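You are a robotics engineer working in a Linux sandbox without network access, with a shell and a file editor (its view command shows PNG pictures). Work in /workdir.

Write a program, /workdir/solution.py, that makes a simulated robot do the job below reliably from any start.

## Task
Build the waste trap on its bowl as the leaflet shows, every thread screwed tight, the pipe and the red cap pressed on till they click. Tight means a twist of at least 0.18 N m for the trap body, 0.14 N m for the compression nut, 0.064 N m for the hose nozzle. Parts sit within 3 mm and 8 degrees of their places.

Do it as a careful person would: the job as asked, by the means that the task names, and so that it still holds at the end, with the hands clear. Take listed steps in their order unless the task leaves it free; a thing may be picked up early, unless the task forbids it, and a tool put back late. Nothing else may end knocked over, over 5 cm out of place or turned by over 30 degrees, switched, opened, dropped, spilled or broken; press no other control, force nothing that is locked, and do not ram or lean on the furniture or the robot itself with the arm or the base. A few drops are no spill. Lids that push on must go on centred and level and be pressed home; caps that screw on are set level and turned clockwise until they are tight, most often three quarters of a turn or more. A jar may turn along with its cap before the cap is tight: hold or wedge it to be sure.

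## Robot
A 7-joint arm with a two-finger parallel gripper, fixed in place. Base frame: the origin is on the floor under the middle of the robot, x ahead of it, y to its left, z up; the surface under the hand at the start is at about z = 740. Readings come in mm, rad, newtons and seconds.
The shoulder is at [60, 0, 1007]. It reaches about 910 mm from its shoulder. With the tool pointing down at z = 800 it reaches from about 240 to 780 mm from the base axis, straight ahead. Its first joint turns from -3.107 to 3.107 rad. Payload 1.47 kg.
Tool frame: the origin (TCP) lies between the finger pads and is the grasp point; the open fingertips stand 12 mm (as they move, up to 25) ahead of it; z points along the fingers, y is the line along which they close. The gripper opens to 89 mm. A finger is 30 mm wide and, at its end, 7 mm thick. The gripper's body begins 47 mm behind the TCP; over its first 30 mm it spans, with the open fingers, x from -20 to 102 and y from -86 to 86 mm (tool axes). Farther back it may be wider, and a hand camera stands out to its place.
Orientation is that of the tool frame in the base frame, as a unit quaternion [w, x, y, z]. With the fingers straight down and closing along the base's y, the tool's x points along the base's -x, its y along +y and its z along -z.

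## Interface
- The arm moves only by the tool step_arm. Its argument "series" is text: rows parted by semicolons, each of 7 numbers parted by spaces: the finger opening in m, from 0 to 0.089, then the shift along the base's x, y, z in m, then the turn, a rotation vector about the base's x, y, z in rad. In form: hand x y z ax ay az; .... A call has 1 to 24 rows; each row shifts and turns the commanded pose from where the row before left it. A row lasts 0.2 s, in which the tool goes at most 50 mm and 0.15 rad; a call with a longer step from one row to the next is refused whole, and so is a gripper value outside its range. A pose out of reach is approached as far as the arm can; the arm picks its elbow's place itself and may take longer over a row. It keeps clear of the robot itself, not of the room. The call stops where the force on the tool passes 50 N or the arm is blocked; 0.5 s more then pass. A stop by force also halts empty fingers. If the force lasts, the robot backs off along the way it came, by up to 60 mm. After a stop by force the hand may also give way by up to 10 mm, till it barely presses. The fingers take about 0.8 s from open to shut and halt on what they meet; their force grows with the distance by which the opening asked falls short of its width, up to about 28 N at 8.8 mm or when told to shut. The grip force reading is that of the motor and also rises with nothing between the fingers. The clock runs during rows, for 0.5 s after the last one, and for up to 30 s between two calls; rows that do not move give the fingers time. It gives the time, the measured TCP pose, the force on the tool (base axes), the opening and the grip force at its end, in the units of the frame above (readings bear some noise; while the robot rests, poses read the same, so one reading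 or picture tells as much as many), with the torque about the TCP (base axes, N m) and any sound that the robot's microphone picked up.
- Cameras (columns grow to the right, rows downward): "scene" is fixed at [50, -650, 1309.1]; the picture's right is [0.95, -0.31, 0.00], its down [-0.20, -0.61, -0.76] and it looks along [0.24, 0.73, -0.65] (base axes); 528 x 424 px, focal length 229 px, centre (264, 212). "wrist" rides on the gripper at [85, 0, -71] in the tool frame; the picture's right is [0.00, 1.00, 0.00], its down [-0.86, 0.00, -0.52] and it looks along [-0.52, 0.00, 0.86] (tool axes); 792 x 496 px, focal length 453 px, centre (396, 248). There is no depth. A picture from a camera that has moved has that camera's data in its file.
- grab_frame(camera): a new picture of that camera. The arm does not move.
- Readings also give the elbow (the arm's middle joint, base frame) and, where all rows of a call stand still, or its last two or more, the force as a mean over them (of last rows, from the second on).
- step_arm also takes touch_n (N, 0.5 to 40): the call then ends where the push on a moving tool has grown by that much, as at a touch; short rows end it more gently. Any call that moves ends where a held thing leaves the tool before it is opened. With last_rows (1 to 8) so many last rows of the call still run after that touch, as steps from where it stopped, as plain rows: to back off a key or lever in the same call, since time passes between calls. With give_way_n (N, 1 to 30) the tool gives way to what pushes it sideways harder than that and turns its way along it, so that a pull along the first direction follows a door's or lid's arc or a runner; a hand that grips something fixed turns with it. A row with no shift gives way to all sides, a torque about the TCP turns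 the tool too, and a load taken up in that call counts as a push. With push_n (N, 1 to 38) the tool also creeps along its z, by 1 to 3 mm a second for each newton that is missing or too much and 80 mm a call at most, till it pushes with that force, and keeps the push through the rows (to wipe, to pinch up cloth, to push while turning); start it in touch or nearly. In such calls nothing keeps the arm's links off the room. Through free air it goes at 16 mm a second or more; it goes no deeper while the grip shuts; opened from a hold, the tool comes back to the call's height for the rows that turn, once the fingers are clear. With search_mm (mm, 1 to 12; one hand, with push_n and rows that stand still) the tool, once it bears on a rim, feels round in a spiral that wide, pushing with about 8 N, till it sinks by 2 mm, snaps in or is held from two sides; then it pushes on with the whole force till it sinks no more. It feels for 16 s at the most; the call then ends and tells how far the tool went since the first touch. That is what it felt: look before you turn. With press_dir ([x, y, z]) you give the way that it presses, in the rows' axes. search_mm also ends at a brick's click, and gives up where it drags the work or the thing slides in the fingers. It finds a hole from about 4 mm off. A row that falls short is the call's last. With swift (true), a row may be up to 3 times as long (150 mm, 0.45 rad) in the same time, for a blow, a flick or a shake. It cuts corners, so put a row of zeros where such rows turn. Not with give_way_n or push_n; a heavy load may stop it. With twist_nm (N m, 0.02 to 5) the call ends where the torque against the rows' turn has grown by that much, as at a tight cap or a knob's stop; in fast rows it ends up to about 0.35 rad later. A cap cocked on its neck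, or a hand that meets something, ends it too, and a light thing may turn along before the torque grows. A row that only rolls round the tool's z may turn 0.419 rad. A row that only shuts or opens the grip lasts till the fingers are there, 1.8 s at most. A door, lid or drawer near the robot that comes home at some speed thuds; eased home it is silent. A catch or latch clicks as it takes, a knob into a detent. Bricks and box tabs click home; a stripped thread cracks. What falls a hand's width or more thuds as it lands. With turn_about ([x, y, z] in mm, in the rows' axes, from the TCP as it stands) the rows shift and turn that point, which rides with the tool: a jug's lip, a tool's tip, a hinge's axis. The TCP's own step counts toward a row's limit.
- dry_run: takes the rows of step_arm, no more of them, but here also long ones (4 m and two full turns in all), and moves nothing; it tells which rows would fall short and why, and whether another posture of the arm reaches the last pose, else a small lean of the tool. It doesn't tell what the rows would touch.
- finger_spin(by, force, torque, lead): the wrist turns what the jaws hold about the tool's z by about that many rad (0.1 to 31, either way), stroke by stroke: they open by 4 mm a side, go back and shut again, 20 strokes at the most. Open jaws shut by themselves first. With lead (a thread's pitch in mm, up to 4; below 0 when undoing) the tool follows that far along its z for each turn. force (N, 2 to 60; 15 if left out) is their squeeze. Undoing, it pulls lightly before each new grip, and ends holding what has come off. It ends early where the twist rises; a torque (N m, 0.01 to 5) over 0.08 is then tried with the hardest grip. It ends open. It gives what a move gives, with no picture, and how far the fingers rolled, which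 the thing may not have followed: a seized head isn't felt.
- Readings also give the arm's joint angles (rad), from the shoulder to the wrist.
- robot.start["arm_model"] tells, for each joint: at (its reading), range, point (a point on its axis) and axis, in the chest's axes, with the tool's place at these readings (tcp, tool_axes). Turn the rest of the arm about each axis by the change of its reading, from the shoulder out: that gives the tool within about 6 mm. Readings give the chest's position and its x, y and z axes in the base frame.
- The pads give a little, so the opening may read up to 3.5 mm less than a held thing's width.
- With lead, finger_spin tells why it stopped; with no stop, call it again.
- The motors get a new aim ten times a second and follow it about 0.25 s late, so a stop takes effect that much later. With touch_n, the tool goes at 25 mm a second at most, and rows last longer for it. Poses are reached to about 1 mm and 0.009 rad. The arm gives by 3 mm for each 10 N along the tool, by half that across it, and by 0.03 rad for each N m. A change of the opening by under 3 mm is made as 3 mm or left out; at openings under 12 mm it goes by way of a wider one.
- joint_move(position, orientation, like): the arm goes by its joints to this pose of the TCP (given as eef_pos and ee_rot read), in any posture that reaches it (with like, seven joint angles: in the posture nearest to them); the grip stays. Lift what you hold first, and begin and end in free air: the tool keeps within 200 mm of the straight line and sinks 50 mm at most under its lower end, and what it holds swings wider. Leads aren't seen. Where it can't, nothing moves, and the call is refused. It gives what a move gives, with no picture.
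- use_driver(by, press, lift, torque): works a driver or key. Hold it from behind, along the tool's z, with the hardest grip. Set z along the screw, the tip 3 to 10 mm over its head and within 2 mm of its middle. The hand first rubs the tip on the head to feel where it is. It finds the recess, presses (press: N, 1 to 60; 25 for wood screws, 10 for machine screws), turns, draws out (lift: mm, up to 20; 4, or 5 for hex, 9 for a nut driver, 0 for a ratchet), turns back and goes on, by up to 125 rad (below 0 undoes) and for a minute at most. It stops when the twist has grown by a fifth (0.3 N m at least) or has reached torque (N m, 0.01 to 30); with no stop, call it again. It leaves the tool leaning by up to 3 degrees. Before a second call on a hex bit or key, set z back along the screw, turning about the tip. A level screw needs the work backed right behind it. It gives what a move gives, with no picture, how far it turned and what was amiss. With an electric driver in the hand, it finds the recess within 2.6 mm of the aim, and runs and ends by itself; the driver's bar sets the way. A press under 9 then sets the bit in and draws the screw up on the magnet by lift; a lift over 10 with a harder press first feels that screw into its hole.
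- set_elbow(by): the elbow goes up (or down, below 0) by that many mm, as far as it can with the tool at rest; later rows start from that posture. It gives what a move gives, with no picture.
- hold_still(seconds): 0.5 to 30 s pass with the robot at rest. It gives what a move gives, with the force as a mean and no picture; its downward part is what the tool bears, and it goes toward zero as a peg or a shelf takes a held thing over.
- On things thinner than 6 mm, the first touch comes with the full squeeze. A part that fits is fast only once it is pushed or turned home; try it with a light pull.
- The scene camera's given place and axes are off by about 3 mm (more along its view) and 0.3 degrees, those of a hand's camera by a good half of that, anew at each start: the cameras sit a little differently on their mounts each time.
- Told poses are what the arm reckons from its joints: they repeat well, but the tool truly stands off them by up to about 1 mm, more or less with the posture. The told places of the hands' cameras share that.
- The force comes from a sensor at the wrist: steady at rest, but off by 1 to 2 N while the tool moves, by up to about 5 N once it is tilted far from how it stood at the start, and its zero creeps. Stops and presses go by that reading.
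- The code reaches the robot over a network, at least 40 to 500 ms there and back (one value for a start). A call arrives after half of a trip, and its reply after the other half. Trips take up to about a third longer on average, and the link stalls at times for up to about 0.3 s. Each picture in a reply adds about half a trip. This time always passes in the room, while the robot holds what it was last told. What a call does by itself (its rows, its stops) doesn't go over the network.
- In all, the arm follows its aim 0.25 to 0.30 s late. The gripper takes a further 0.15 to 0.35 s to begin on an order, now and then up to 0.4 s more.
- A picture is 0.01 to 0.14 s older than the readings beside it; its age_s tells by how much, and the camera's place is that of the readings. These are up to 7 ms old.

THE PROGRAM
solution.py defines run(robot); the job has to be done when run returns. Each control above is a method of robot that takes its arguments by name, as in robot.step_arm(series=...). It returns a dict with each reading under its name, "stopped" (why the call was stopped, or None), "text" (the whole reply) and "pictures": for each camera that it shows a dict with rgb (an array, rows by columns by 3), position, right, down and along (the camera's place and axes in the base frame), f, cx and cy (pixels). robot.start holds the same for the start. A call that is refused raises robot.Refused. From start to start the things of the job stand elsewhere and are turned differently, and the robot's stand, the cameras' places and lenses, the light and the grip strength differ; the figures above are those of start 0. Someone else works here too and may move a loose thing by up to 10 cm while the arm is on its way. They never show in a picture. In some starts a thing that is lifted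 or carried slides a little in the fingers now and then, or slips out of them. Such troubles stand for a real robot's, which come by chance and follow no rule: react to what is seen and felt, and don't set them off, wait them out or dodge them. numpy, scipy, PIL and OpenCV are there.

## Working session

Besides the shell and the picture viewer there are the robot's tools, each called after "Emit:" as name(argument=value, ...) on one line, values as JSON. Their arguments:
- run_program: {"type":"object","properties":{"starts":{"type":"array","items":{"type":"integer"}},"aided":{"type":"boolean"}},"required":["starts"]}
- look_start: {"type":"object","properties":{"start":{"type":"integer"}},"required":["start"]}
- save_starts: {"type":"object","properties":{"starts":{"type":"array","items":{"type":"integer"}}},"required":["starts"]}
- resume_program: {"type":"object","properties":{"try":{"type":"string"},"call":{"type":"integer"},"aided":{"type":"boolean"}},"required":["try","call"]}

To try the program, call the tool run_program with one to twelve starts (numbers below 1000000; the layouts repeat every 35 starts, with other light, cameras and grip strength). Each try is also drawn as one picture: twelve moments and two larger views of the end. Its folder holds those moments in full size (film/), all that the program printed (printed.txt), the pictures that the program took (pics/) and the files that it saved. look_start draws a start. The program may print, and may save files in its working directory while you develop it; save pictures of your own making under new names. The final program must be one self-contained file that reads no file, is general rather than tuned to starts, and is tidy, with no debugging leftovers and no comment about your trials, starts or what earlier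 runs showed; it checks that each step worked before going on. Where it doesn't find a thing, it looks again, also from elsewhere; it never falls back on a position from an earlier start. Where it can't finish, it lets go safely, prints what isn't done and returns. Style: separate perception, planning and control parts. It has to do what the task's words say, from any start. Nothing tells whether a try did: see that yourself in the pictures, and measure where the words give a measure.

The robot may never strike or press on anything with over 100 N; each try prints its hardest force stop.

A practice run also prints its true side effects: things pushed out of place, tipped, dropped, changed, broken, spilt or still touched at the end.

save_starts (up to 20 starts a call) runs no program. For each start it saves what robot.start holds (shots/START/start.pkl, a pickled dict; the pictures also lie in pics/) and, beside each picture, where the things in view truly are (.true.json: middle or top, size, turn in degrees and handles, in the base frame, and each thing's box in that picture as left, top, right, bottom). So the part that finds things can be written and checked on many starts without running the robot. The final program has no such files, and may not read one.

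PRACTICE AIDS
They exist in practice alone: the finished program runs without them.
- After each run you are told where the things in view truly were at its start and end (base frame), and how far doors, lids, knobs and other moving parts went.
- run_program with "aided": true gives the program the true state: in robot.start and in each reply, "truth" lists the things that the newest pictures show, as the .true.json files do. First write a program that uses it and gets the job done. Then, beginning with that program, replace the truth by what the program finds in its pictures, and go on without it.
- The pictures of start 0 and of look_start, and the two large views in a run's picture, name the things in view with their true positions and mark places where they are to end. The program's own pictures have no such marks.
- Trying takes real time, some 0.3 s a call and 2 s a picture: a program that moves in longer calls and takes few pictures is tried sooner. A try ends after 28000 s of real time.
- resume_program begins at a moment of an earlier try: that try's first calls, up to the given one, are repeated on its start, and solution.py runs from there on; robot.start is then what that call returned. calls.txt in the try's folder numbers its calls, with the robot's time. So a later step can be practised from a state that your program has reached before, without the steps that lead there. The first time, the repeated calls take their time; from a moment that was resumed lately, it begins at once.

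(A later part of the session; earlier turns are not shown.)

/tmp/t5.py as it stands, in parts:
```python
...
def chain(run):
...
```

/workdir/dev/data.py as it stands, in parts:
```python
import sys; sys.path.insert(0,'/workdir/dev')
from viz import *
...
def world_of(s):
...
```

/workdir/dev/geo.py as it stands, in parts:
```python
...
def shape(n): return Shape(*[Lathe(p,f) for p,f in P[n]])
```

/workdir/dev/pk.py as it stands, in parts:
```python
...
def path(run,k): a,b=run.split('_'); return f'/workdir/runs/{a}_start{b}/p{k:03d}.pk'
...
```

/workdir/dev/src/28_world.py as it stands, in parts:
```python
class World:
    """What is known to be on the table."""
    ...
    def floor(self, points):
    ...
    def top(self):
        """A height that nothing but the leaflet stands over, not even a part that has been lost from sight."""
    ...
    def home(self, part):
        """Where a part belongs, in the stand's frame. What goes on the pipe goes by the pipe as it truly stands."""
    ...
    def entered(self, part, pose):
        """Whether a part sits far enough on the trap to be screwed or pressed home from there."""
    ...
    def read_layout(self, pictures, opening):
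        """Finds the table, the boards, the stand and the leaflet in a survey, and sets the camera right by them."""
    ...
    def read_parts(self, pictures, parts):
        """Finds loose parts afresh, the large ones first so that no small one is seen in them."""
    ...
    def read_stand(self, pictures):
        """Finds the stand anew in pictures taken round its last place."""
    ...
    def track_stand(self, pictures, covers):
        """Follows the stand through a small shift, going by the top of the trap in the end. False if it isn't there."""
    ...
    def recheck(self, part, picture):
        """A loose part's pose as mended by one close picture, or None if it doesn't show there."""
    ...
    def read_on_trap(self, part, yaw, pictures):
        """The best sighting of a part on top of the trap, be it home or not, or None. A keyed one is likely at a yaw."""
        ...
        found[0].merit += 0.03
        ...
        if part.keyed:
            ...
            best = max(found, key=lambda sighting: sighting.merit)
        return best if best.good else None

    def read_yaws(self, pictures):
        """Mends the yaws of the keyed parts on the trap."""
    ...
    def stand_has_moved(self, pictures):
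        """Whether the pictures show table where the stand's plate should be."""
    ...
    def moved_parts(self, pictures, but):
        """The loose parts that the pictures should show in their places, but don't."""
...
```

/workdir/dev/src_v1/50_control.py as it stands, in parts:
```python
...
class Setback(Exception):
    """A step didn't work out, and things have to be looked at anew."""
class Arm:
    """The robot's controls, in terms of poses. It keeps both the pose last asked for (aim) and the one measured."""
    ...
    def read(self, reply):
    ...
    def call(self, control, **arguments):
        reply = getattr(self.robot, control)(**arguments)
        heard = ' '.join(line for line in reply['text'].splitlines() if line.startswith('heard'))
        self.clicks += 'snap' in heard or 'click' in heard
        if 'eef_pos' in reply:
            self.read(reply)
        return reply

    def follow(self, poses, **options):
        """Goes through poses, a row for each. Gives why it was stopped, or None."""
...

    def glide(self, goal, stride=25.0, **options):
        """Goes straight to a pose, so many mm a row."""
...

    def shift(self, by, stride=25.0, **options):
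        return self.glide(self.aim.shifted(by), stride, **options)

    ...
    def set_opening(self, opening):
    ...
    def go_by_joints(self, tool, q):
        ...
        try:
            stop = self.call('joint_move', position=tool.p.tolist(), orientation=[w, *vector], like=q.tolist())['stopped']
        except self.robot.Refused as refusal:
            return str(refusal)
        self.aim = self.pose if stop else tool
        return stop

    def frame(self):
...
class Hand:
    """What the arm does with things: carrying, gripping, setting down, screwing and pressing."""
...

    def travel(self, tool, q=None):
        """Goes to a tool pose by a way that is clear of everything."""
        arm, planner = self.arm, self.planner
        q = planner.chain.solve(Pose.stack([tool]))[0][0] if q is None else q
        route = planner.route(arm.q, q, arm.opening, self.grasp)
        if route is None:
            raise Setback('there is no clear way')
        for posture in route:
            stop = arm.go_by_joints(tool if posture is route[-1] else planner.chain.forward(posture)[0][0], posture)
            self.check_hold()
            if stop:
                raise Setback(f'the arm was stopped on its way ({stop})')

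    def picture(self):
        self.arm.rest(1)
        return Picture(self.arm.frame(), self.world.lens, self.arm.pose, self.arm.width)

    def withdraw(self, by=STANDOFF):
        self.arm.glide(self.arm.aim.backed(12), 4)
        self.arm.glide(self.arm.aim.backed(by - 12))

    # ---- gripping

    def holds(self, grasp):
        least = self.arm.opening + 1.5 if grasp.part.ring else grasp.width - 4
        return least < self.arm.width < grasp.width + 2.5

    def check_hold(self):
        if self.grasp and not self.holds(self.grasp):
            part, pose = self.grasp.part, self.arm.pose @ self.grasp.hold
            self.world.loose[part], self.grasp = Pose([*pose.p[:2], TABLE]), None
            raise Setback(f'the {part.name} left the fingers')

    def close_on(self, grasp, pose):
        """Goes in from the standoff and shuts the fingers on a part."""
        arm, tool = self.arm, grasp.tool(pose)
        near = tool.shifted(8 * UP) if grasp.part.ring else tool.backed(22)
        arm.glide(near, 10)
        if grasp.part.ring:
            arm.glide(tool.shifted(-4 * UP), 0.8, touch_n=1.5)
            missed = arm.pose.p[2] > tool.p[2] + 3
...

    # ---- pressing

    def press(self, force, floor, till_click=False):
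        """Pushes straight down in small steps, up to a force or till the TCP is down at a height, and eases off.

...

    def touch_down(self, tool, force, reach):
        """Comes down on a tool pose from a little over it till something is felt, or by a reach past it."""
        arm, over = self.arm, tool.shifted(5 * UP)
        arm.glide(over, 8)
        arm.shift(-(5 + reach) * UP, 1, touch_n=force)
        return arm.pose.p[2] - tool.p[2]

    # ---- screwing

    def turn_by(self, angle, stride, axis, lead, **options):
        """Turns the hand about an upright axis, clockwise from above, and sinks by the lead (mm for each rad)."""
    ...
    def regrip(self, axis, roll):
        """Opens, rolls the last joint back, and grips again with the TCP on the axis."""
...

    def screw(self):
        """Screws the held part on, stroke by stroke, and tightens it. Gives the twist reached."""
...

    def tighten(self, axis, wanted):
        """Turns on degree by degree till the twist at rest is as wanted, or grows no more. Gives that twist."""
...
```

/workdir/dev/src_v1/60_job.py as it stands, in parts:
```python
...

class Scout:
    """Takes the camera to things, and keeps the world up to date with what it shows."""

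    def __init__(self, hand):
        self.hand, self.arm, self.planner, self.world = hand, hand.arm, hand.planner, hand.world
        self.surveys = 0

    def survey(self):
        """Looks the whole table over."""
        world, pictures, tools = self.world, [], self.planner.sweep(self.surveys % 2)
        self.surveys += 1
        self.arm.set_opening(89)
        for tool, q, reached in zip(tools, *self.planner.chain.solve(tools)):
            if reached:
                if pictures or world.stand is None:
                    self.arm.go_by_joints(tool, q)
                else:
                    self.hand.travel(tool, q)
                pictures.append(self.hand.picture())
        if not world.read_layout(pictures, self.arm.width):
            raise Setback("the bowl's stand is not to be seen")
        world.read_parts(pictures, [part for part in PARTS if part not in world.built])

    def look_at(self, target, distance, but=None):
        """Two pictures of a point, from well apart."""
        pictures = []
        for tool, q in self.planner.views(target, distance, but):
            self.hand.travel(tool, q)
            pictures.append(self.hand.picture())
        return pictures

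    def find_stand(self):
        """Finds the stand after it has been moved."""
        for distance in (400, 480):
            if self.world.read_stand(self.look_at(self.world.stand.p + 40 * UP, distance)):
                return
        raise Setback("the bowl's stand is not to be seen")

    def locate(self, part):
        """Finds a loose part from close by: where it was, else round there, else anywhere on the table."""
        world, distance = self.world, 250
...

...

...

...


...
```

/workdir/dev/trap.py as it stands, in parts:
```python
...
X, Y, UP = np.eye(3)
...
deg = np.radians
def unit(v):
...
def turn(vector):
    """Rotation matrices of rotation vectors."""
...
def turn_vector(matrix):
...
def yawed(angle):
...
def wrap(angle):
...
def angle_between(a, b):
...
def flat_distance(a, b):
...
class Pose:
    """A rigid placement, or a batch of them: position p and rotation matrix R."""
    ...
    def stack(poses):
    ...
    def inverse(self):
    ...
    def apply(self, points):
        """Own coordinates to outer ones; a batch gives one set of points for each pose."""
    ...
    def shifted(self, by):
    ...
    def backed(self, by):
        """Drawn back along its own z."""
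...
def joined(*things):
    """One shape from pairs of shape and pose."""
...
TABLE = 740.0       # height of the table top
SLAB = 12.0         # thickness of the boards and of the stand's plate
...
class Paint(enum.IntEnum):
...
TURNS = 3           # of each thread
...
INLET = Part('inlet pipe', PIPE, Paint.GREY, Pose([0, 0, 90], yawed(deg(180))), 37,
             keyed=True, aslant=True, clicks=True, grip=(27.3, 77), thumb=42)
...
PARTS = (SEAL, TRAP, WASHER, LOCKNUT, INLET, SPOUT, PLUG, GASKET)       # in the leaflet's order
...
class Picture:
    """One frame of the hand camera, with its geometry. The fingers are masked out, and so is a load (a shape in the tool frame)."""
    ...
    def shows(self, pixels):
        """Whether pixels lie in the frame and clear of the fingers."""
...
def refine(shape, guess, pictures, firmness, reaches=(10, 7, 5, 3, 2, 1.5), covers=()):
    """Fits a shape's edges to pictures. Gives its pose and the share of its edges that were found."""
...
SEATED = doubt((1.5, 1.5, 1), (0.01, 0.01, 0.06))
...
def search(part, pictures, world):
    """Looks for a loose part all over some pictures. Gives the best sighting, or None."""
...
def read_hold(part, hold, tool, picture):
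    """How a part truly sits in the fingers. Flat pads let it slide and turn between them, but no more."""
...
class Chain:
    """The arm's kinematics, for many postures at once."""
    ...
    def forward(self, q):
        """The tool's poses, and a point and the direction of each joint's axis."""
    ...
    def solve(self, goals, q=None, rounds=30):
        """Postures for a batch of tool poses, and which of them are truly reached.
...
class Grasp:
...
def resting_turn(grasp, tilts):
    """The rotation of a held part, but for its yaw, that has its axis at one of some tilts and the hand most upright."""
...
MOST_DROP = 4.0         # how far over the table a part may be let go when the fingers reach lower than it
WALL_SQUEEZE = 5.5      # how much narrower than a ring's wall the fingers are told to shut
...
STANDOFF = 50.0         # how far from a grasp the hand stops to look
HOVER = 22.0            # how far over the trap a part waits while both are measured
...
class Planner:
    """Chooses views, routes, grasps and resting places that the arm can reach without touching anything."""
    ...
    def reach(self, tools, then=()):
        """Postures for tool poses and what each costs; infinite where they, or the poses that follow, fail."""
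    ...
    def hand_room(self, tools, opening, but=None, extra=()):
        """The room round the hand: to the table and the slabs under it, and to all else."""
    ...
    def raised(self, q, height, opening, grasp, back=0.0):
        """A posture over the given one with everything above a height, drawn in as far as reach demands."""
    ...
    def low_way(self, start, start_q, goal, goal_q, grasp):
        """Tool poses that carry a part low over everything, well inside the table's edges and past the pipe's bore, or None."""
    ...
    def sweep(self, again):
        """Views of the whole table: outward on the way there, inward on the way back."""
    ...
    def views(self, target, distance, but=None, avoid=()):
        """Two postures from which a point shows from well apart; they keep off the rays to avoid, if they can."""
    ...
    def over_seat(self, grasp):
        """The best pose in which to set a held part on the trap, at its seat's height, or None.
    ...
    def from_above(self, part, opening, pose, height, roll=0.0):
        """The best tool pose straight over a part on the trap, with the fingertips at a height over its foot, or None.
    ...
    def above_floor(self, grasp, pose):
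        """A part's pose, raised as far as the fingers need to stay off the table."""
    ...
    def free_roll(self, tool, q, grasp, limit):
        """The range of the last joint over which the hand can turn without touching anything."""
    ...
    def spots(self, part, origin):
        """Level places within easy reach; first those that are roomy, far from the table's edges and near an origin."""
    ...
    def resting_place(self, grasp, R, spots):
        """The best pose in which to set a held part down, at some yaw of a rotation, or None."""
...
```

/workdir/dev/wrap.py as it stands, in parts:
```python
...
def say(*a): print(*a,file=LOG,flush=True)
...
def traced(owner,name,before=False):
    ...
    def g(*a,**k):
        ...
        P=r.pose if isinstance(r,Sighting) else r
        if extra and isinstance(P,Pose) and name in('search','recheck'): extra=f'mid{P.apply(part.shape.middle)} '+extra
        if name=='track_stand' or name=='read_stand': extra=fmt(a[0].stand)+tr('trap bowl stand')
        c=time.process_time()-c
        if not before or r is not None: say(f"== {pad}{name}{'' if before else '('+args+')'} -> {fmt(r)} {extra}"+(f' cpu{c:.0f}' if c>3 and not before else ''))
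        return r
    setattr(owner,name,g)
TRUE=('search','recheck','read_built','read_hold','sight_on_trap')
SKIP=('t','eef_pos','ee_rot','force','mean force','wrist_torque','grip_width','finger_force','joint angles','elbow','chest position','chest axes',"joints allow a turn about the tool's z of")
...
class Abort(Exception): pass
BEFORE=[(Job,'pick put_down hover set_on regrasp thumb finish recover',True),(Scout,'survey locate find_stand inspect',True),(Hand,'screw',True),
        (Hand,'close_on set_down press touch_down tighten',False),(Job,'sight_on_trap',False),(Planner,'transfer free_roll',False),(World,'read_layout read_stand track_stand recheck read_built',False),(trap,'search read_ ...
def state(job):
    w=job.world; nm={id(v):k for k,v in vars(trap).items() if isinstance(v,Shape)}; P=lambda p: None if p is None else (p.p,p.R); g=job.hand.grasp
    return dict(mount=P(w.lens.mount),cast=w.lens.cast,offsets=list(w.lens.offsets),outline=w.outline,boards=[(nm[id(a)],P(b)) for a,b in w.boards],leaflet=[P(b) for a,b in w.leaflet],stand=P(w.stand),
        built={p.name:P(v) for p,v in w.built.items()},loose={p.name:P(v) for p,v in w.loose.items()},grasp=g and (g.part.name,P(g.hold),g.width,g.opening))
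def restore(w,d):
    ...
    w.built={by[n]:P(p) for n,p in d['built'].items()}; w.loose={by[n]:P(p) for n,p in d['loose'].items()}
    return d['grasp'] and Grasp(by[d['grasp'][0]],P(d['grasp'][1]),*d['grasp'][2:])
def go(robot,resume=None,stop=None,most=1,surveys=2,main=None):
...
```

```bash
cd /workdir && python3 - <<'EOF'
def sub(f,a,b):
    s=open(f).read(); assert s.count(a)==1,(f,s.count(a),a); open(f,'w').write(s.replace(a,b))
def between(f,a,b,new):
    s=open(f).read(); i=s.index(a); j=s.index(b,i) if b else len(s); open(f,'w').write(s[:i]+new+s[j:])
sub('dev/src/28_world.py',"return best if best.good else None","return best if best.merit > (0.7 if part.paint == Paint.GREY else 0.45) else None")
F='dev/src/50_control.py'
sub(F,'''        reply = getattr(self.robot, control)(**arguments)
''','''        try:
            reply = getattr(self.robot, control)(**arguments)
        except self.robot.Refused as refusal:
            self.aim = self.pose
            raise Setback(f'a move was refused ({refusal})') from None
''')
between(F,'    def glide(self','    def shift(self','''    def trace(self, goals, stride, **options):
        """Goes straight from one pose to the next, at most so many mm a row."""
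        poses = [self.aim]
        for goal in goals:
            last = poses[-1]
            shift, twist = goal.p - last.p, turn_vector(goal.R @ last.R.T)
            count = int(max(np.linalg.norm(shift) / stride, np.linalg.norm(twist) / 0.1)) + 1
            poses += [Pose(last.p + share * shift, turn(share * twist) @ last.R) for share in np.arange(1, count + 1) / count]
        return self.follow(poses[1:], **options)

    def glide(self, goal, stride=25.0, **options):
        return self.trace([goal], stride, **options)

''')
between(F,'        try:\n            stop = self.call(\'joint_move\'','        self.aim = self.pose if stop','''        stop = self.call('joint_move', position=tool.p.tolist(), orientation=[w, *vector], like=q.tolist())['stopped']
''')
between(F,'    def travel(self','    # ---- pressing','''    def travel(self, tool, q=None):
        """Goes to a tool pose by a way that is clear of everything."""
        q = self.planner.chain.solve(Pose.stack([tool]))[0][0] if q is None else q
        if not (self.grasp and self.carry(tool, q)):
            self.go_over(tool, q)

    def carry(self, tool, q):
        """Carries the held part low and slowly, so that it has not far to fall. False if that doesn't get it there."""
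        arm = self.arm
        way = self.planner.low_way(arm.aim, arm.q, tool, q, self.grasp)
        if way is None:
            return False
        stop = arm.trace(way, 40, touch_n=8)
        self.check_hold()
        if stop:
            nearest = np.argmin([np.linalg.norm(pose.p - arm.pose.p) for pose in way])
            arm.glide(way[max(nearest - 1, 0)], 8)
        return not stop

    def go_over(self, tool, q):
        """Goes by the joints, high over everything."""
        arm, planner = self.arm, self.planner
        route = planner.route(arm.q, q, arm.opening, self.grasp)
        if route is None:
            raise Setback('there is no clear way')
        for posture in route:
            stop = arm.go_by_joints(tool if posture is route[-1] else planner.chain.forward(posture)[0][0], posture)
            self.check_hold()
            if stop:
                raise Setback(f'the arm was stopped on its way ({stop})')

    def picture(self, past_load=False):
        self.arm.rest(1)
        self.check_hold()
        load = joined((self.grasp.part.shape, self.grasp.hold)) if past_load and self.grasp else None
        return Picture(self.arm.frame(), self.world.lens, self.arm.pose, self.arm.width, load)

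    def withdraw(self, by=STANDOFF):
        self.arm.glide(self.arm.aim.backed(min(by, 12)), 4)
        if by > 12:
            self.arm.glide(self.arm.aim.backed(by - 12))

    def back_off(self):
        """Gets the hand, and what it holds, away from whatever is close to it."""
        arm = self.arm
        below, beside = self.planner.hand_room(Pose.stack([arm.pose]), arm.width)
        if self.grasp:
            arm.shift(45 * UP, 4, touch_n=20)
        elif below < 12 or beside < 20:
            self.withdraw(40)

    # ---- gripping

    def holds(self, grasp):
        least = self.arm.opening + 1.5 if grasp.part.wall else grasp.width - 4
        return least < self.arm.width < grasp.width + 2.5

    def check_hold(self):
        arm, grasp = self.arm, self.grasp
        if grasp is None or self.holds(grasp):
            return
        arm.rest(4)
        if arm.width < arm.opening + 1.5:
            self.world.left[grasp.part], self.grasp = arm.pose @ grasp.hold, None
            raise Setback('it has left the fingers')
        if not self.holds(grasp):
            grasp.width, grasp.opening = arm.width + 1, max(grasp.opening, arm.width + 9)
            raise Setback('it has shifted in the fingers')

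    def squeeze(self, grasp):
        self.arm.set_opening(grasp.width - WALL_SQUEEZE if grasp.part.wall else 0)
        return self.holds(grasp)

    def close_on(self, grasp, pose):
        """Goes in from the standoff and shuts the fingers on a part. Inside a soft ring, a finger feels for the floor."""
        arm, tool, wall = self.arm, grasp.tool(pose), grasp.part.wall
        near, past = (tool.shifted(8 * pose.axis), tool.shifted(-3.5 * pose.axis)) if wall else (tool.backed(10), tool)
        felt = arm.glide(near, 5, touch_n=6) or arm.glide(past, 0.8 if wall else 2, touch_n=1.5 if wall else 4)
        if felt and (tool.p - arm.pose.p) @ tool.axis > 2.8 or not self.squeeze(grasp):
            arm.set_opening(grasp.opening)
            self.withdraw()
            raise Setback('the fingers missed it')
        self.grasp = Grasp(grasp.part, grasp.hold if wall and felt else arm.pose.inverse() @ pose, grasp.width, grasp.opening)

    def lift(self):
        """Draws the part off its peg, if it is on one, and up."""
        arm, part, pose = self.arm, self.grasp.part, self.arm.pose @ self.grasp.hold
        self.world.loose.pop(part, None)
        if not arm.shift(30 * pose.axis if part is INLET and pose.tilt < deg(20) else 15 * UP, 4):
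            arm.shift(10 * UP)
        self.check_hold()

    def let_go(self):
        """Opens and withdraws. A soft ring may cling to the finger inside it; then it is gripped again."""
        arm, grasp = self.arm, self.grasp
        if grasp is None:
            return
        self.world.left[grasp.part], self.grasp = arm.pose @ grasp.hold, None
        arm.set_opening(grasp.width + 12 if grasp.part.wall else grasp.opening)
        if grasp.part.wall:
            self.withdraw(14)
            self.grasp = grasp if self.squeeze(grasp) else None
        self.withdraw(STANDOFF - 25 * grasp.part.ring)

    def set_down(self, rest):
        """Lowers the held part onto the table till it, or a finger, touches, and lets go."""
        part = self.grasp.part
        self.touch_down(self.grasp.tool(rest).shifted(MOST_DROP * UP), 2, MOST_DROP + 12)
        self.let_go()
        if self.grasp is None:
            self.world.loose[part] = rest

''')
between(F,'    def touch_down','    # ---- screwing','''    def touch_down(self, tool, force, reach):
        """Comes down on a tool pose, and past it by a reach. Gives how far over the pose something was felt, or None."""
        arm = self.arm
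        felt = arm.glide(tool.shifted(5 * UP), 3, touch_n=force + 2) or arm.shift(-(5 + reach) * UP, 1, touch_n=force)
        self.check_hold()
        return arm.pose.p[2] - tool.p[2] if felt else None

''')
between(F,'    def screw(self)','    def tighten','''    def screw(self, free):
        """Screws the held part on, stroke by stroke, and tightens it. It turns briskly for an angle that is known to be free.

        Gives whether it came tight.
        """
        arm, part = self.arm, self.grasp.part
        axis, lead = (arm.pose @ self.grasp.hold).p, part.thread / (2 * np.pi * TURNS)
        low, high = self.planner.free_roll(arm.pose, arm.q, self.grasp, self.ROLL_LIMIT)
        turned = 0.0
        while turned < 2 * np.pi * (TURNS + 1):
            if arm.q[6] > high - 0.45:
                self.regrip(axis, low)
            brisk = min(free - turned, high - arm.q[6])
            if brisk > 0.1:
                done, stop = self.turn_by(brisk, 0.25, axis, lead, twist_nm=part.twist)
                free = 0 if stop else free
            else:
                done, stop = self.turn_by(min(0.6, high - 0.35 - arm.q[6]), 0.025, axis, lead, twist_nm=0.05)
                if stop and self.tighten(axis, part.twist) > 0.75 * part.twist:
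                    return True
            turned += max(done, 0.05)
        return False

''')
F='dev/src/60_job.py'
between(F,'class Scout',None,'''class Scout:
    """Takes the camera to things, and keeps the world up to date with what it shows."""

    MOST_SURVEYS = 8
    NEAR, FAR = 250, 430        # distances to look from

    def __init__(self, hand):
        self.hand, self.arm, self.planner, self.world = hand, hand.arm, hand.planner, hand.world
        self.surveys = 0

    def survey(self):
        """Looks the whole table over."""
        if self.surveys == self.MOST_SURVEYS:
            raise Setback('it is nowhere on the table')
        world, pictures, tools = self.world, [], self.planner.sweep(self.surveys % 2)
        self.surveys += 1
        self.arm.set_opening(89)
        for tool, q, reached in zip(tools, *self.planner.chain.solve(tools)):
            if reached:
                if pictures or world.stand is None:
                    self.arm.go_by_joints(tool, q)
                else:
                    self.hand.travel(tool, q)
                pictures.append(self.hand.picture())
        if not world.read_layout(pictures, self.arm.width):
            raise Setback("the bowl's stand is not to be seen")
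        world.read_parts(pictures, [part for part in PARTS if part not in world.built])

    def look_at(self, target, distance, but=None):
        """Two pictures of a point, from well apart."""
        pictures = []
        for tool, q in self.planner.views(target, distance, but):
            self.hand.travel(tool, q)
            pictures.append(self.hand.picture(past_load=True))
        return pictures

    def find_stand(self):
        """Finds the stand after it has been moved."""
        for distance in (370, 430, 490):
            pictures = self.look_at(self.world.stand.p + 40 * UP, distance)
            if pictures and self.world.read_stand(pictures):
                return
        raise Setback("the bowl's stand is not to be seen")

    def locate(self, part):
        """Finds a part from close by: on the trap if it left the hand there, else on the table."""
        world = self.world
        if part in world.left and flat_distance(world.left[part].p, world.seat(part).p) < 45:
            pose = self.inspect(part, world.left[part].yaw - world.stand.yaw)
            if pose is not None:
                world.left[part] = pose
                return pose
        return self.find_loose(part)

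    def find_loose(self, part):
        """Looks for a part where it was, then round there, then all over the table."""
        world, distance, surveys = self.world, self.NEAR, self.surveys
        self.arm.set_opening(89)
        target = self.last_place(part)
        for _ in range(8):
            if target is None:
                if self.surveys > surveys + 1:
                    break
                self.survey()
                target, distance = self.last_place(part) if part in world.loose else None, self.NEAR
                continue
            pictures = self.look_at(target, distance, part)
            if world.stand_has_moved(pictures):
                self.find_stand()
            world.read_parts(pictures, world.moved_parts(pictures, part))
            sighting = search(part, pictures, world)
            if sighting:
                world.loose[part] = sighting.pose
                if distance == self.NEAR and flat_distance(self.last_place(part), target) < 60:
                    world.left.pop(part, None)
                    return sighting.pose
                target, distance = self.last_place(part), self.NEAR
            else:
                world.loose.pop(part, None)
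                target, distance = (target if distance == self.NEAR else None), self.FAR
        raise Setback('it is not to be seen')

    def last_place(self, part):
        if part in self.world.loose:
            return self.world.loose[part].apply(part.shape.middle)
        if part in self.world.left:
            return np.array([*self.world.left[part].apply(part.shape.middle)[:2], TABLE + 2 * SLAB])
        return None

    def confirm(self, part):
        """Looks at a part once more from the standoff."""
        pose = self.world.recheck(part, self.hand.picture())
        if pose is None:
            raise Setback('it is no longer where it was')
        return pose

    def measure_hold(self, picture):
        grasp = self.hand.grasp
        grasp.hold = read_hold(grasp.part, grasp.hold, self.arm.pose, picture)

    def inspect(self, part, yaw):
        """The pose of a part that was put on the trap at a yaw in the stand's frame, or None if it isn't there."""
        world = self.world
        self.arm.set_opening(89)
        for _ in range(2):
            pictures = self.look_at(world.seat(part).apply(part.shape.middle), 210)
            if pictures and world.track_stand(pictures, [(part.shape, world.stand @ Pose(world.home(part).p, yawed(yaw)))]):
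                world.read_yaws(pictures)
                sighting = world.read_on_trap(part, world.stand.yaw + yaw, pictures)
                return sighting and sighting.pose
            self.find_stand()
        raise Setback('the trap could not be measured')

    def sight_trap(self, part, pose):
        """Measures the trap anew from where the hand is. A part is on it, at a pose in the stand's frame."""
        picture = self.hand.picture()
        if not self.world.track_stand([picture], [(part.shape, self.world.stand @ pose)]):
            raise Setback('the trap has been moved')
        return picture


class Job:
    """Builds the trap, part by part."""

    TRIES = 10              # for each part
    CLICK_FORCE = 46.0      # a push fit goes home under less than this

    def __init__(self, robot):
        self.arm, self.world = Arm(robot), World()
        self.planner = Planner(Chain(robot.start), self.world)
        self.hand = Hand(self.arm, self.planner)
        self.scout = Scout(self.hand)

    def run(self):
        for part in PARTS:
            if not self.fit(part):
                break
        self.stand_clear()
        left = [part.name for part in PARTS if part not in self.world.built]
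        print('Not done: ' + ', '.join(left) + '.' if left else 'The trap is built.')

    def fit(self, part):
        """Gets a part home. After a setback it goes on from how things then stand."""
        for _ in range(self.TRIES):
            try:
                self.finish(part, self.bring(part))
                return True
            except Setback as setback:
                print(f'{part.name}: {setback}')
                self.recover()
        return False

    def recover(self):
        """Backs off, and sets down what the hand still holds."""
        hand, planner = self.hand, self.planner
        if self.world.stand is None:
            return
        try:
            hand.back_off()
            if hand.grasp:
                part, pose = hand.grasp.part, self.arm.pose @ hand.grasp.hold
                turns = [resting_turn(hand.grasp, tilts) for tilts in ([0], [np.pi / 2, -np.pi / 2], [np.pi])][part is INLET:]
                rests = (planner.resting_place(hand.grasp, R, planner.spots(part, pose.p)) for R in [*turns, pose.R])
                rest = next((rest for rest in rests if rest is not None), None)
                if rest is not None:
                    self.put_down(rest)
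        except Setback as setback:
            print(setback)

    def stand_clear(self):
        """Leaves the hand empty and well over everything."""
        arm, hand = self.arm, self.hand
        if self.world.stand is None:
            return
        try:
            if hand.grasp:
                hand.touch_down(arm.aim.shifted(-10 * UP), 3, arm.pose.p[2] - TABLE)
                hand.let_go()
            q = self.planner.raised(arm.q, self.world.top() + 80, arm.opening, None)
            if q is not None:
                hand.go_over(self.planner.chain.forward(q)[0][0], q)
        except Setback as setback:
            print(setback)

    # ---- from the table to the trap

    def bring(self, part):
        """Gets a part onto the trap, after turning it or fetching it nearer if need be. Gives its pose in the stand's frame."""
        for _ in range(4):
            if self.hand.grasp:
                return self.set_on()
            pose = self.scout.locate(part)
            if self.world.entered(part, pose):
                return self.world.stand.inverse() @ pose
            self.world.loose[part] = pose
            transfer = self.planner.transfer(part, pose, self.arm.q)
            if transfer is None:
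                raise Setback('there is no way to grip it')
            self.pick(transfer.grasp)
            if transfer.rest is not None:
                self.put_down(transfer.rest)
        raise Setback('it does not come to lie as it should')

    def pick(self, grasp):
        part, hand = grasp.part, self.hand
        self.arm.set_opening(grasp.opening)
        hand.travel(grasp.tool(self.world.loose[part]).backed(STANDOFF))
        hand.close_on(grasp, self.planner.above_floor(grasp, self.scout.confirm(part)))
        hand.lift()
        self.scout.measure_hold(hand.picture())

    def put_down(self, rest):
        hand = self.hand
        hand.travel(hand.grasp.tool(rest).shifted(30 * UP))
        self.scout.measure_hold(hand.picture())
        hand.set_down(rest)

    def hover(self):
        """Holds the part over its seat, and measures both. Gives the pose that it would have on the seat."""
        hand, world, grasp = self.hand, self.world, self.hand.grasp
        part = grasp.part
        for _ in range(5):
            pose = self.planner.over_seat(grasp)
            if pose is None:
                raise Setback('the trap is out of reach in this grasp')
            hand.travel(grasp.tool(pose).shifted((part.mouth + HOVER) * UP))
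            picture, pose = hand.picture(), world.stand.inverse() @ pose
            self.scout.measure_hold(picture)
            held = self.arm.pose @ grasp.hold
            if not world.track_stand([picture], [(part.shape, held)]):
                self.scout.find_stand()
            elif flat_distance(held.p, (world.stand @ pose).p) < 5 and held.tilt < deg(5):
                return world.stand @ pose
        raise Setback('the trap could not be measured')

    def lower(self, seat):
        """Lowers the held part onto the trap. Gives whether it has met the trap as it should."""
        arm, hand, grasp, part = self.arm, self.hand, self.hand.grasp, self.hand.grasp.part
        if part.clicks:
            tool = grasp.tool(seat.shifted(4 * (part is INLET) * UP))
            entry = grasp.tool(seat.shifted(part.mouth * UP))
            if hand.touch_down(entry, 3, entry.p[2] - tool.p[2]) is not None:
                hand.press(15 if part is INLET else 6, tool.p[2] + 2)
            return self.world.entered(part, arm.pose @ grasp.hold) and not self.world.stand_has_moved([hand.picture()])
        entry = seat.shifted(part.mouth * UP)
        if part.wall:
            entry = entry.turned(turn(deg(4) * unit(np.cross(grasp.tool(entry).p - entry.p, UP))), entry.p)
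        over = hand.touch_down(grasp.tool(entry), 1.5 if part.ring else 3, 7)
        return over is not None and over < (3 if part.ring else 1.5)

    def set_on(self):
        """Puts the held part on the trap, as far as this grasp takes it. Gives its pose in the stand's frame."""
        arm, hand, grasp = self.arm, self.hand, self.hand.grasp
        for _ in range(3):
            seat, height = self.hover(), arm.aim.p[2]
            if self.lower(seat):
                pose = self.world.stand.inverse() @ arm.pose @ grasp.hold
                if grasp.part.ring:
                    hand.let_go()
                if not (grasp.part.ring and hand.grasp):
                    return pose
            arm.shift((height - arm.aim.p[2]) * UP, 4)
        raise Setback('it does not go on')

    # ---- home

    def finish(self, part, pose):
        """Takes a part that sits on the trap home, and checks the result."""
        world = self.world
        (self.screw_home if part.thread else self.press_home)(part, pose)
        world.left[part] = world.seat(part)
        seen = self.scout.inspect(part, world.home(part).yaw)
        if seen is None:
            raise Setback('it is not on the trap')
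        miss = world.seat(part).inverse() @ seen
        if np.linalg.norm(miss.p) > 2.5 or miss.tilt > deg(6) or part.keyed and abs(miss.yaw) > deg(7):
            raise Setback('it does not sit as it should')
        world.built[part] = world.home(part) @ Pose(R=yawed(miss.yaw * part.keyed))

    def regrasp(self, part, pose, roll=0.0):
        """Takes a part that sits on the trap from straight above, with room for a roll. Its pose is in the stand's frame."""
        arm, hand, world, (radius, height) = self.arm, self.hand, self.world, part.grip
        hand.let_go()
        opening, pose = 2 * radius + Hand.REGRIP, Pose(pose.p, yawed(pose.yaw))
        tool = self.planner.from_above(part, opening, world.stand @ pose, height, roll)
        if tool is None:
            raise Setback('the trap is out of reach')
        arm.set_opening(opening)
        hand.travel(tool.backed(STANDOFF))
        grasp = Grasp(part, tool.inverse() @ world.stand @ pose, 2 * radius, opening)
        picture = self.scout.sight_trap(part, pose)
        seen = refine(part.shape, world.stand @ pose, [picture], SEATED, (7, 5, 3, 2, 1.5))[0]
        hand.close_on(grasp, Pose(seen.p, yawed(seen.yaw if part.keyed else (world.stand @ pose).yaw)))

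    def screw_home(self, part, pose):
        arm, hand = self.arm, self.hand
        free = 2 * np.pi * TURNS - 0.45 if hand.grasp else 0.0
        if hand.grasp is None or angle_between(arm.pose.axis, -UP) > deg(6):
            self.regrasp(part, pose)
        try:
            hand.press(3, arm.pose.p[2] - 4)
            tight = hand.screw(free)
        finally:
            hand.let_go()
        if not tight:
            raise Setback('it did not come tight')

    def press_home(self, part, pose):
        """Turns a part to its mark, if it has one, and presses it down with the fingertips."""
        arm, hand, world, clicks = self.arm, self.hand, self.world, self.arm.clicks
        if part.keyed and abs(wrap(pose.yaw - part.seat.yaw)) > deg(2.5):
            self.regrasp(part, pose, wrap(pose.yaw - part.seat.yaw))
            held = arm.pose @ hand.grasp.hold
            hand.turn_by(wrap(held.yaw - world.seat(part).yaw), 0.1, held.p, 0, twist_nm=0.5)
        hand.let_go()
        tool = self.planner.from_above(part, part.thumb, world.seat(part), part.shape.height)
        if tool is None:
            raise Setback('the trap is out of reach')
        arm.set_opening(part.thumb)
        hand.travel(tool.backed(30))
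        planned = world.seat(part)
        self.scout.sight_trap(part, world.home(part))
        tool = tool.shifted(world.seat(part).p - planned.p)
        over = hand.touch_down(tool, 2, 6)
        if over is None or part.clicks and over > 0.6 * part.mouth:
            raise Setback('the fingers did not meet it where they should')
        force = hand.press(self.CLICK_FORCE if part.clicks else 4, tool.p[2] - 10, till_click=part.clicks)
        hand.withdraw(30)
        if part.clicks and arm.clicks == clicks and force < self.CLICK_FORCE - 2:
            raise Setback('it did not click')


def run(robot):
    Job(robot).run()
''')
W='dev/wrap.py'
between(W,'BEFORE=[','def state','''BEFORE=[(Job,'pick put_down hover set_on regrasp press_home screw_home recover',True),(Scout,'survey find_loose find_stand inspect',True),(Hand,'screw go_over_',True),
        (Hand,'carry close_on press touch_down tighten',False),(Planner,'transfer',False),(World,'read_layout read_stand track_stand recheck read_on_trap',False),(trap,'search read_hold',False)]
''')
sub(W,"'read_built','read_hold','sight_on_trap')","'read_on_trap','read_hold')")
sub(W,"if extra and isinstance(P,Pose) and name in('search','recheck')","if extra and isinstance(P,Pose) and name in('search','recheck','read_on_trap')")
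sub(W,"if not before or r is not None: say(","if name in ('carry','close_on','touch_down','press','tighten','read_hold','track_stand','read_on_trap','transfer'): args=''\n        if not before or r is not None: say(")
sub(W,"loose={p.name:P(v) for p,v in w.loose.items()},grasp","loose={p.name:P(v) for p,v in w.loose.items()},left={p.name:P(v) for p,v in w.left.items()},grasp")
sub(W,"    return d['grasp'] and","    w.left={by[n]:P(p) for n,p in d.get('left',{}).items()}\n    return d['grasp'] and")
EOF
python3 dev/build.py; sed -n 50,80p dev/data.py
cat > /tmp/t4.py <<'EOF'
import sys; sys.path.insert(0,'/workdir/dev')
from data import *
for s in [int(a) for a in sys.argv[1:]]:
    w,ch=world_of(s); w.left={}; pl=Planner(ch,w); o=f'{s:2d}'
    for part in PARTS:
        t0=time.process_time(); o+=f' |{part.name[-4:]}'
        if part not in w.loose: o+=' unseen'
        else:
          for k in range(4):
            v=pl.views(w.loose[part].apply(part.shape.middle),250,part)
            if not v: o+=' NOVIEW'; break
            pose=w.loose[part]; t=pl.transfer(part,pose,v[-1][1])
            if t is None: o+=f' FAIL(t{np.degrees(pose.tilt):.0f})'; break
            a=t.grasp.tool(pose); end=t.rest if t.rest is not None else pl.over_seat(t.grasp); b=t.grasp.tool(end)
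            tl=lambda T: np.degrees(angle_between(T.axis,-UP))*np.sign(T.R[2,0]+1e-3)
            if t.rest is not None or abs(tl(a))>5 and not part.ring: o+=f" {np.degrees(pose.tilt):.0f}>{np.degrees(end.tilt):.0f}({tl(a):.0f},{tl(b):.0f})"
            del w.loose[part]
            A,B=a.shifted(25*UP),b.shifted((30 if t.rest is not None else part.mouth+HOVER)*UP)
            qa=ch.solve(Pose.stack([A]),ch.solve(Pose.stack([a.backed(50)]))[0][0])[0][0]; qb=ch.solve(Pose.stack([B]))[0][0]
            way=pl.low_way(A,qa,B,qb,t.grasp)
            if way is None: o+=' NOLOW'+('' if pl.route(qa,qb,0,t.grasp) else ' NOROUTE')
            if t.rest is None: break
            w.loose[part]=t.rest
        w.loose.pop(part,None); w.built[part]=part.seat
        if time.process_time()-t0>8: o+=f' {time.process_time()-t0:.0f}s'
    print(o.replace(' |ring |',' |').replace('|sher ','').replace('|body |','|').replace('| nut |','|').replace('|zzle |','|'),flush=True)
EOF
export OMP_NUM_THREADS=1 OPENBLAS_NUM_THREADS=1; (python3 /tmp/t4.py $(seq 0 17) > /tmp/a.txt 2>&1 &  python3 /tmp/t4.py $(seq 18 34) > /tmp/b.txt 2>&1; wait); cat /tmp/a.txt /tmp/b.txt
```

```text
            p=Picture(d,lens,told@NOM.inverse(),d['w']); p.rgb=d['rgb']; out.append(p)
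    return out
def layout(D):
    lens=Lens(); P=pics(D,SURVEY,lens); lens.balance(P)
    G=Ground(P,TABLE+SLAB,[360,200],850); B=find_boards(P,G); S=find_stand(P,G)
    G0=Ground(P,TABLE,[360,200],850); out=find_table(G0,B+[(PLATE,S)]); L=find_leaflet(P,G0,out)
    sl=calibrate(lens,P,[b for b in B if b[0] is BOARD]+[(PLATE,S)],D['s0']['w'])
    return lens,P,sl,sl[-1][1],out,L
def prepared(s):
    D=data(s); f=f'/workdir/data/{s}.lay'
    if not os.path.exists(f):
        lens,P,B,S,out,L=layout(D); pickle.dump((lens,S,out,L),open(f,'wb')); print('   cal',s,lens.mount.p,np.degrees(turn_vector(lens.mount.R)),[round(p.p[2],1) for _,p in B])
    lens,S,out,L=load(f); return D,lens,[(LEAFLET,L),(BOWL,S),(LUG,S)],out
def world_of(s):
    f=f'/workdir/data/{s}.world'
    D=data(s); w=World()
    if not os.path.exists(f):
        P=pics(D,SURVEY,w.lens); w.read_layout(P,D['s0']['w']); w.read_parts(P,PARTS)
        for part in list(w.loose):
            if TN.get(part.name,part.name) in D:
                V,T=two(D,w.lens,part); r=search(part,V,w)
                if r: w.loose[part]=r.pose
        nm={id(v):k for k,v in globals().items() if isinstance(v,Shape)}
        pickle.dump((w.outline,[(nm[id(a)],b) for a,b in w.boards],w.leaflet[0][1],w.stand,{p.name:v for p,v in w.loose.items()}),open(f,'wb'))
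    w.outline,b,l,w.stand,lo=load(f); w.boards=[(globals()[n],p) for n,p in b]; w.leaflet=[(LEAFLET,l)]; w.loose={p:lo[p.name] for p in PARTS if p.name in lo}
    return w,Chain(load(f'/workdir/shots/{s}/start.pkl'))
 0 |body 96>0(36,-60) | nut 0>0(10,10) |pipe | cap FAIL(t13) |sher
 1 | nut 0>0(10,10) |pipe 89>90(11,10) 90>0(61,-30) | cap |sher
 2 |body 0>0(10,10) | nut 0>0(10,10) |pipe 41>0(-25,20) | cap 180>90(60,-30) 90>0(60,-30) |sher
 3 |body 0>0(10,10) | nut 0>0(20,20) |pipe 85>0(55,-30) |zzle 105>90(-16,10) 90>0(-42,50) | cap |sher
Traceback (most recent call last):
  File "/tmp/t4.py", line 4, in <module>
    w,ch=world_of(s); w.left={}; pl=Planner(ch,w); o=f'{s:2d}'
         ~~~~~~~~^^^
  File "/workdir/dev/data.py", line 65, in world_of
    D=data(s); w=World()
  File "/workdir/dev/data.py", line 4, in data
    D=load(f'/workdir/data/{s}.pk')
  File "/workdir/dev/viz.py", line 5, in load
    def load(f): return pickle.load(open(f,'rb'))
                                    ~~~~^^^^^^^^
FileNotFoundError: [Errno 2] No such file or directory: '/workdir/data/4.pk'
18 | nut 23>0(23,0) |pipe 84>0(56,-30) |zzle 104>90(-4,10) 90>0(30,-60) | cap |sher
19 |body 0>0(20,20) | nut 23>0(23,0) |pipe 77>0(-48,30) |zzle 104>0(-37,70) | cap |sher
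Traceback (most recent call last):
  File "/tmp/t4.py", line 4, in <module>
    w,ch=world_of(s); w.left={}; pl=Planner(ch,w); o=f'{s:2d}'
         ~~~~~~~~^^^
  File "/workdir/dev/data.py", line 65, in world_of
    D=data(s); w=World()
  File "/workdir/dev/data.py", line 4, in data
    D=load(f'/workdir/data/{s}.pk')
  File "/workdir/dev/viz.py", line 5, in load
    def load(f): return pickle.load(open(f,'rb'))
                                    ~~~~^^^^^^^^
FileNotFoundError: [Errno 2] No such file or directory: '/workdir/data/20.pk'
```

```bash
cd /workdir && ls data/*.pk | xargs -n1 basename | sed 's/.pk//' | sort -n | tr '\n' ' '; export OMP_NUM_THREADS=1 OPENBLAS_NUM_THREADS=1; L=$(ls data/*.pk | xargs -n1 basename | sed 's/.pk//' | sort -n | awk '$1>3 && $1!=18 && $1!=19'); A=$(echo "$L" | awk 'NR%2'); B=$(echo "$L" | awk 'NR%2==0'); echo; (python3 /tmp/t4.py $A > /tmp/a.txt 2>&1 &  python3 /tmp/t4.py $B > /tmp/b.txt 2>&1; wait); cat /tmp/a.txt /tmp/b.txt | sort -n
```

```text
0 1 2 3 5 6 16 18 19 23 27 28 
 5 | nut 0>0(20,20) |pipe 84>0(54,-30) | cap 180>90(60,-30) 90>0(60,-30) |sher
 6 |body 0>0(20,20) | nut 22>0(-22,0) |pipe 85>0(56,-30) | cap |sher
16 |body 15>0(-20,-10) | nut 18>0(26,40) |pipe | cap |sher
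23 |body 0>0(10,10) | nut 0>0(30,30) |pipe 39>0(29,-10) | cap 180>90(60,-30) 90>0(60,-30) |sher
27 |body 22>0(-22,0) | nut 28>0(28,0) |pipe 90>90(-0,0) 90>0(-50,40) | cap 180>90(60,-30) 90>0(61,-30) |sher
28 |body unseen | nut 25>0(25,0) |pipe 94>90(-6,-10) 90>0(60,-30) | cap 180>90(60,-30) 90>0(60,-30) |sher
```

```bash
cd /workdir && cat > solution.py <<'EOF'
import sys; sys.path.insert(0,'/workdir/dev')
import wrap
def run(robot): wrap.go(robot,most=8,surveys=4)
EOF
cp solution.py dev/sol_dev.py; python3 dev/smoke.py
```

```text
smoke ok
== ======== sealing ring call 0 cpu 0
== find_loose(sealing ring) #0 t=0
#1 step_1  p=[ 409.   343.5 1078.5] tl=0.0 j7=-2.36 F=[0. 0. 0.] T=[0.0, 0.0, 0.0] w=88.7/89 ff=0.1 ['']
==   survey() #1 t=0
#2 joint  p=[ 409.   343.5 1078.5] tl=0.0 j7=-2.36 F=[0. 0. 0.] T=[0.0, 0.0, 0.0] w=88.7/89 ff=0.1 ['']
#3 step_1  p=[ 409.   343.5 1078.5] tl=0.0 j7=-2.36 F=[0. 0. 0.] T=[0.0, 0.0, 0.0] w=88.7/89 ff=0.1 ['']
```

Emit:
run_program(starts=[2,18,12], aided=true)

```text
start 2: the program ran to its end; ended at 509 s after 318 calls; force stops 0; side effects: none; picture: runs/031_start2/film.png
truly, at the start (base frame, mm): trap bowl stand middle [391.0, 522.0, 770.0], turned 18.0 degrees; sealing ring middle [176.0, 644.0, 768.0], turned -43.0 degrees; compression washer middle [103.0, 712.0, 769.0], turned -43.0 degrees; flat washer middle [580.0, 177.0, 768.0], turned -40.0 degrees; trap body middle [286.0, 671.0, 787.0], turned -177.0 degrees; compression nut middle [203.0, 751.0, 761.0], turned 63.0 degrees; inlet pipe middle [639.0, 263.0, 784.0], turned 126.0 degrees; hose nozzle middle [533.0, 238.0, 769.0], turned 88.0 degrees; blanking cap middle [634.0, 451.0, 746.0], turned 5.0 degrees
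truly, at the end (base frame, mm): trap bowl stand middle [391.0, 522.0, 770.0], turned 17.0 degrees; compression washer middle [615.0, 522.0, 744.0], turned 163.0 degrees; flat washer middle [580.0, 177.0, 768.0], turned -40.0 degrees; trap body middle [388.0, 534.0, 825.0], turned 16.0 degrees; compression nut middle [203.0, 751.0, 761.0], turned 63.0 degrees; inlet pipe middle [639.0, 263.0, 784.0], turned 126.0 degrees; blanking cap middle [634.0, 451.0, 746.0], turned 5.0 degrees; trap leaflet middle [650.0, 660.0, 873.0], turned -47.0 degrees; inlet parts board middle [580.0, 269.0, 759.0], turned -40.0 degrees; trap parts board middle [187.0, 729.0, 754.0], turned -43.0 degrees
compression washer: it has left the fingers
compression washer: there is no way to grip it
compression washer: there is no way to grip it
compression washer: there is no way to grip it
compression washer: there is no way to grip it
compression washer: there is no way to grip it
compression washer: there is no way to grip it
compression washer: there is no way to grip it
compression washer: there is no way to grip it
ABORT

start 18: the program ran to its end; ended at 958 s after 565 calls; force stops 0; side effects: none; picture: runs/031_start18/film.png
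truly, at the start (base frame, mm): trap bowl stand middle [358.0, 313.0, 770.0], turned 43.0 degrees; sealing ring middle [134.0, 472.0, 768.0], turned -37.0 degrees; compression washer middle [53.0, 532.0, 769.0], turned -37.0 degrees; flat washer middle [581.0, 46.0, 768.0], turned -29.0 degrees; trap body middle [237.0, 575.0, 787.0], turned 37.0 degrees; compression nut middle [82.0, 416.0, 759.0], turned 58.0 degrees; inlet pipe middle [714.0, 141.0, 764.0], turned -43.0 degrees; hose nozzle middle [665.0, -31.0, 753.0], turned -109.0 degrees; blanking cap middle [543.0, 156.0, 758.0], turned 154.0 degrees; trap leaflet middle [562.0, 534.0, 873.0], turned -45.0 degrees; inlet parts board middle [563.0, 137.0, 759.0], turned -29.0 degrees; trap parts board middle [135.0, 558.0, 754.0], turned -37.0 degrees
truly, at the end (base frame, mm): trap bowl stand middle [358.0, 313.0, 770.0], turned 43.0 degrees; flat washer middle [581.0, 46.0, 768.0], turned -29.0 degrees; trap body middle [350.0, 323.0, 825.0], turned 39.0 degrees; compression nut middle [358.0, 313.0, 858.0], turned 75.0 degrees; inlet pipe middle [339.0, 298.0, 875.0], turned 37.0 degrees; hose nozzle middle [298.0, 481.0, 753.0], turned -157.0 degrees; blanking cap middle [543.0, 156.0, 758.0], turned 154.0 degrees; trap parts board middle [135.0, 558.0, 754.0], turned -37.0 degrees; trap leaflet middle [562.0, 534.0, 873.0], turned -45.0 degrees; inlet parts board middle [563.0, 137.0, 759.0], turned -29.0 degrees
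truly, parts that move: worktop joint sample thumb wheel turns from 0 (shut) to 1080 (open) degrees: 0 at the start, 0 to 0 on the way, 0 at the end
hose nozzle: the fingers missed it
hose nozzle: the fingers missed it
hose nozzle: the fingers missed it
hose nozzle: the fingers missed it
hose nozzle: the fingers missed it
hose nozzle: the fingers missed it
hose nozzle: the fingers missed it
hose nozzle: the fingers missed it
hose nozzle: the fingers missed it
ABORT

start 12: the program ran to its end; ended at 1186 s after 657 calls; force stops 0; side effects: none; picture: runs/031_start12/film.png
truly, at the start (base frame, mm): trap bowl stand middle [254.0, 420.0, 770.0], turned 170.0 degrees; sealing ring middle [36.0, 578.0, 768.0], turned -59.0 degrees; compression washer middle [-14.0, 664.0, 769.0], turned -59.0 degrees; flat washer middle [544.0, 102.0, 768.0], turned -41.0 degrees; trap body middle [218.0, 630.0, 787.0], turned 39.0 degrees; compression nut middle [114.0, 630.0, 761.0], turned 102.0 degrees; inlet pipe middle [594.0, 237.0, 797.0], turned -41.0 degrees; hose nozzle middle [527.0, 184.0, 769.0], turned 75.0 degrees; blanking cap middle [497.0, 309.0, 758.0], turned -144.0 degrees; trap parts board middle [71.0, 657.0, 754.0], turned -59.0 degrees
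truly, at the end (base frame, mm): trap bowl stand middle [254.0, 420.0, 770.0], turned 170.0 degrees; flat washer middle [254.0, 420.0, 912.0], turned -35.0 degrees; trap body middle [251.0, 407.0, 825.0], turned 169.0 degrees; compression nut middle [254.0, 420.0, 858.0], turned 79.0 degrees; inlet pipe middle [278.0, 415.0, 875.0], turned 169.0 degrees; hose nozzle middle [319.0, 407.0, 908.0], turned 62.0 degrees; blanking cap middle [319.0, 407.0, 921.0], turned -70.0 degrees; trap leaflet middle [550.0, 602.0, 873.0], turned -44.0 degrees; trap parts board middle [71.0, 657.0, 754.0], turned -59.0 degrees
flat washer: the fingers missed it
flat washer: the fingers missed it
flat washer: the fingers missed it
flat washer: the fingers missed it
flat washer: the fingers missed it
flat washer: the fingers missed it
The trap is built.
```

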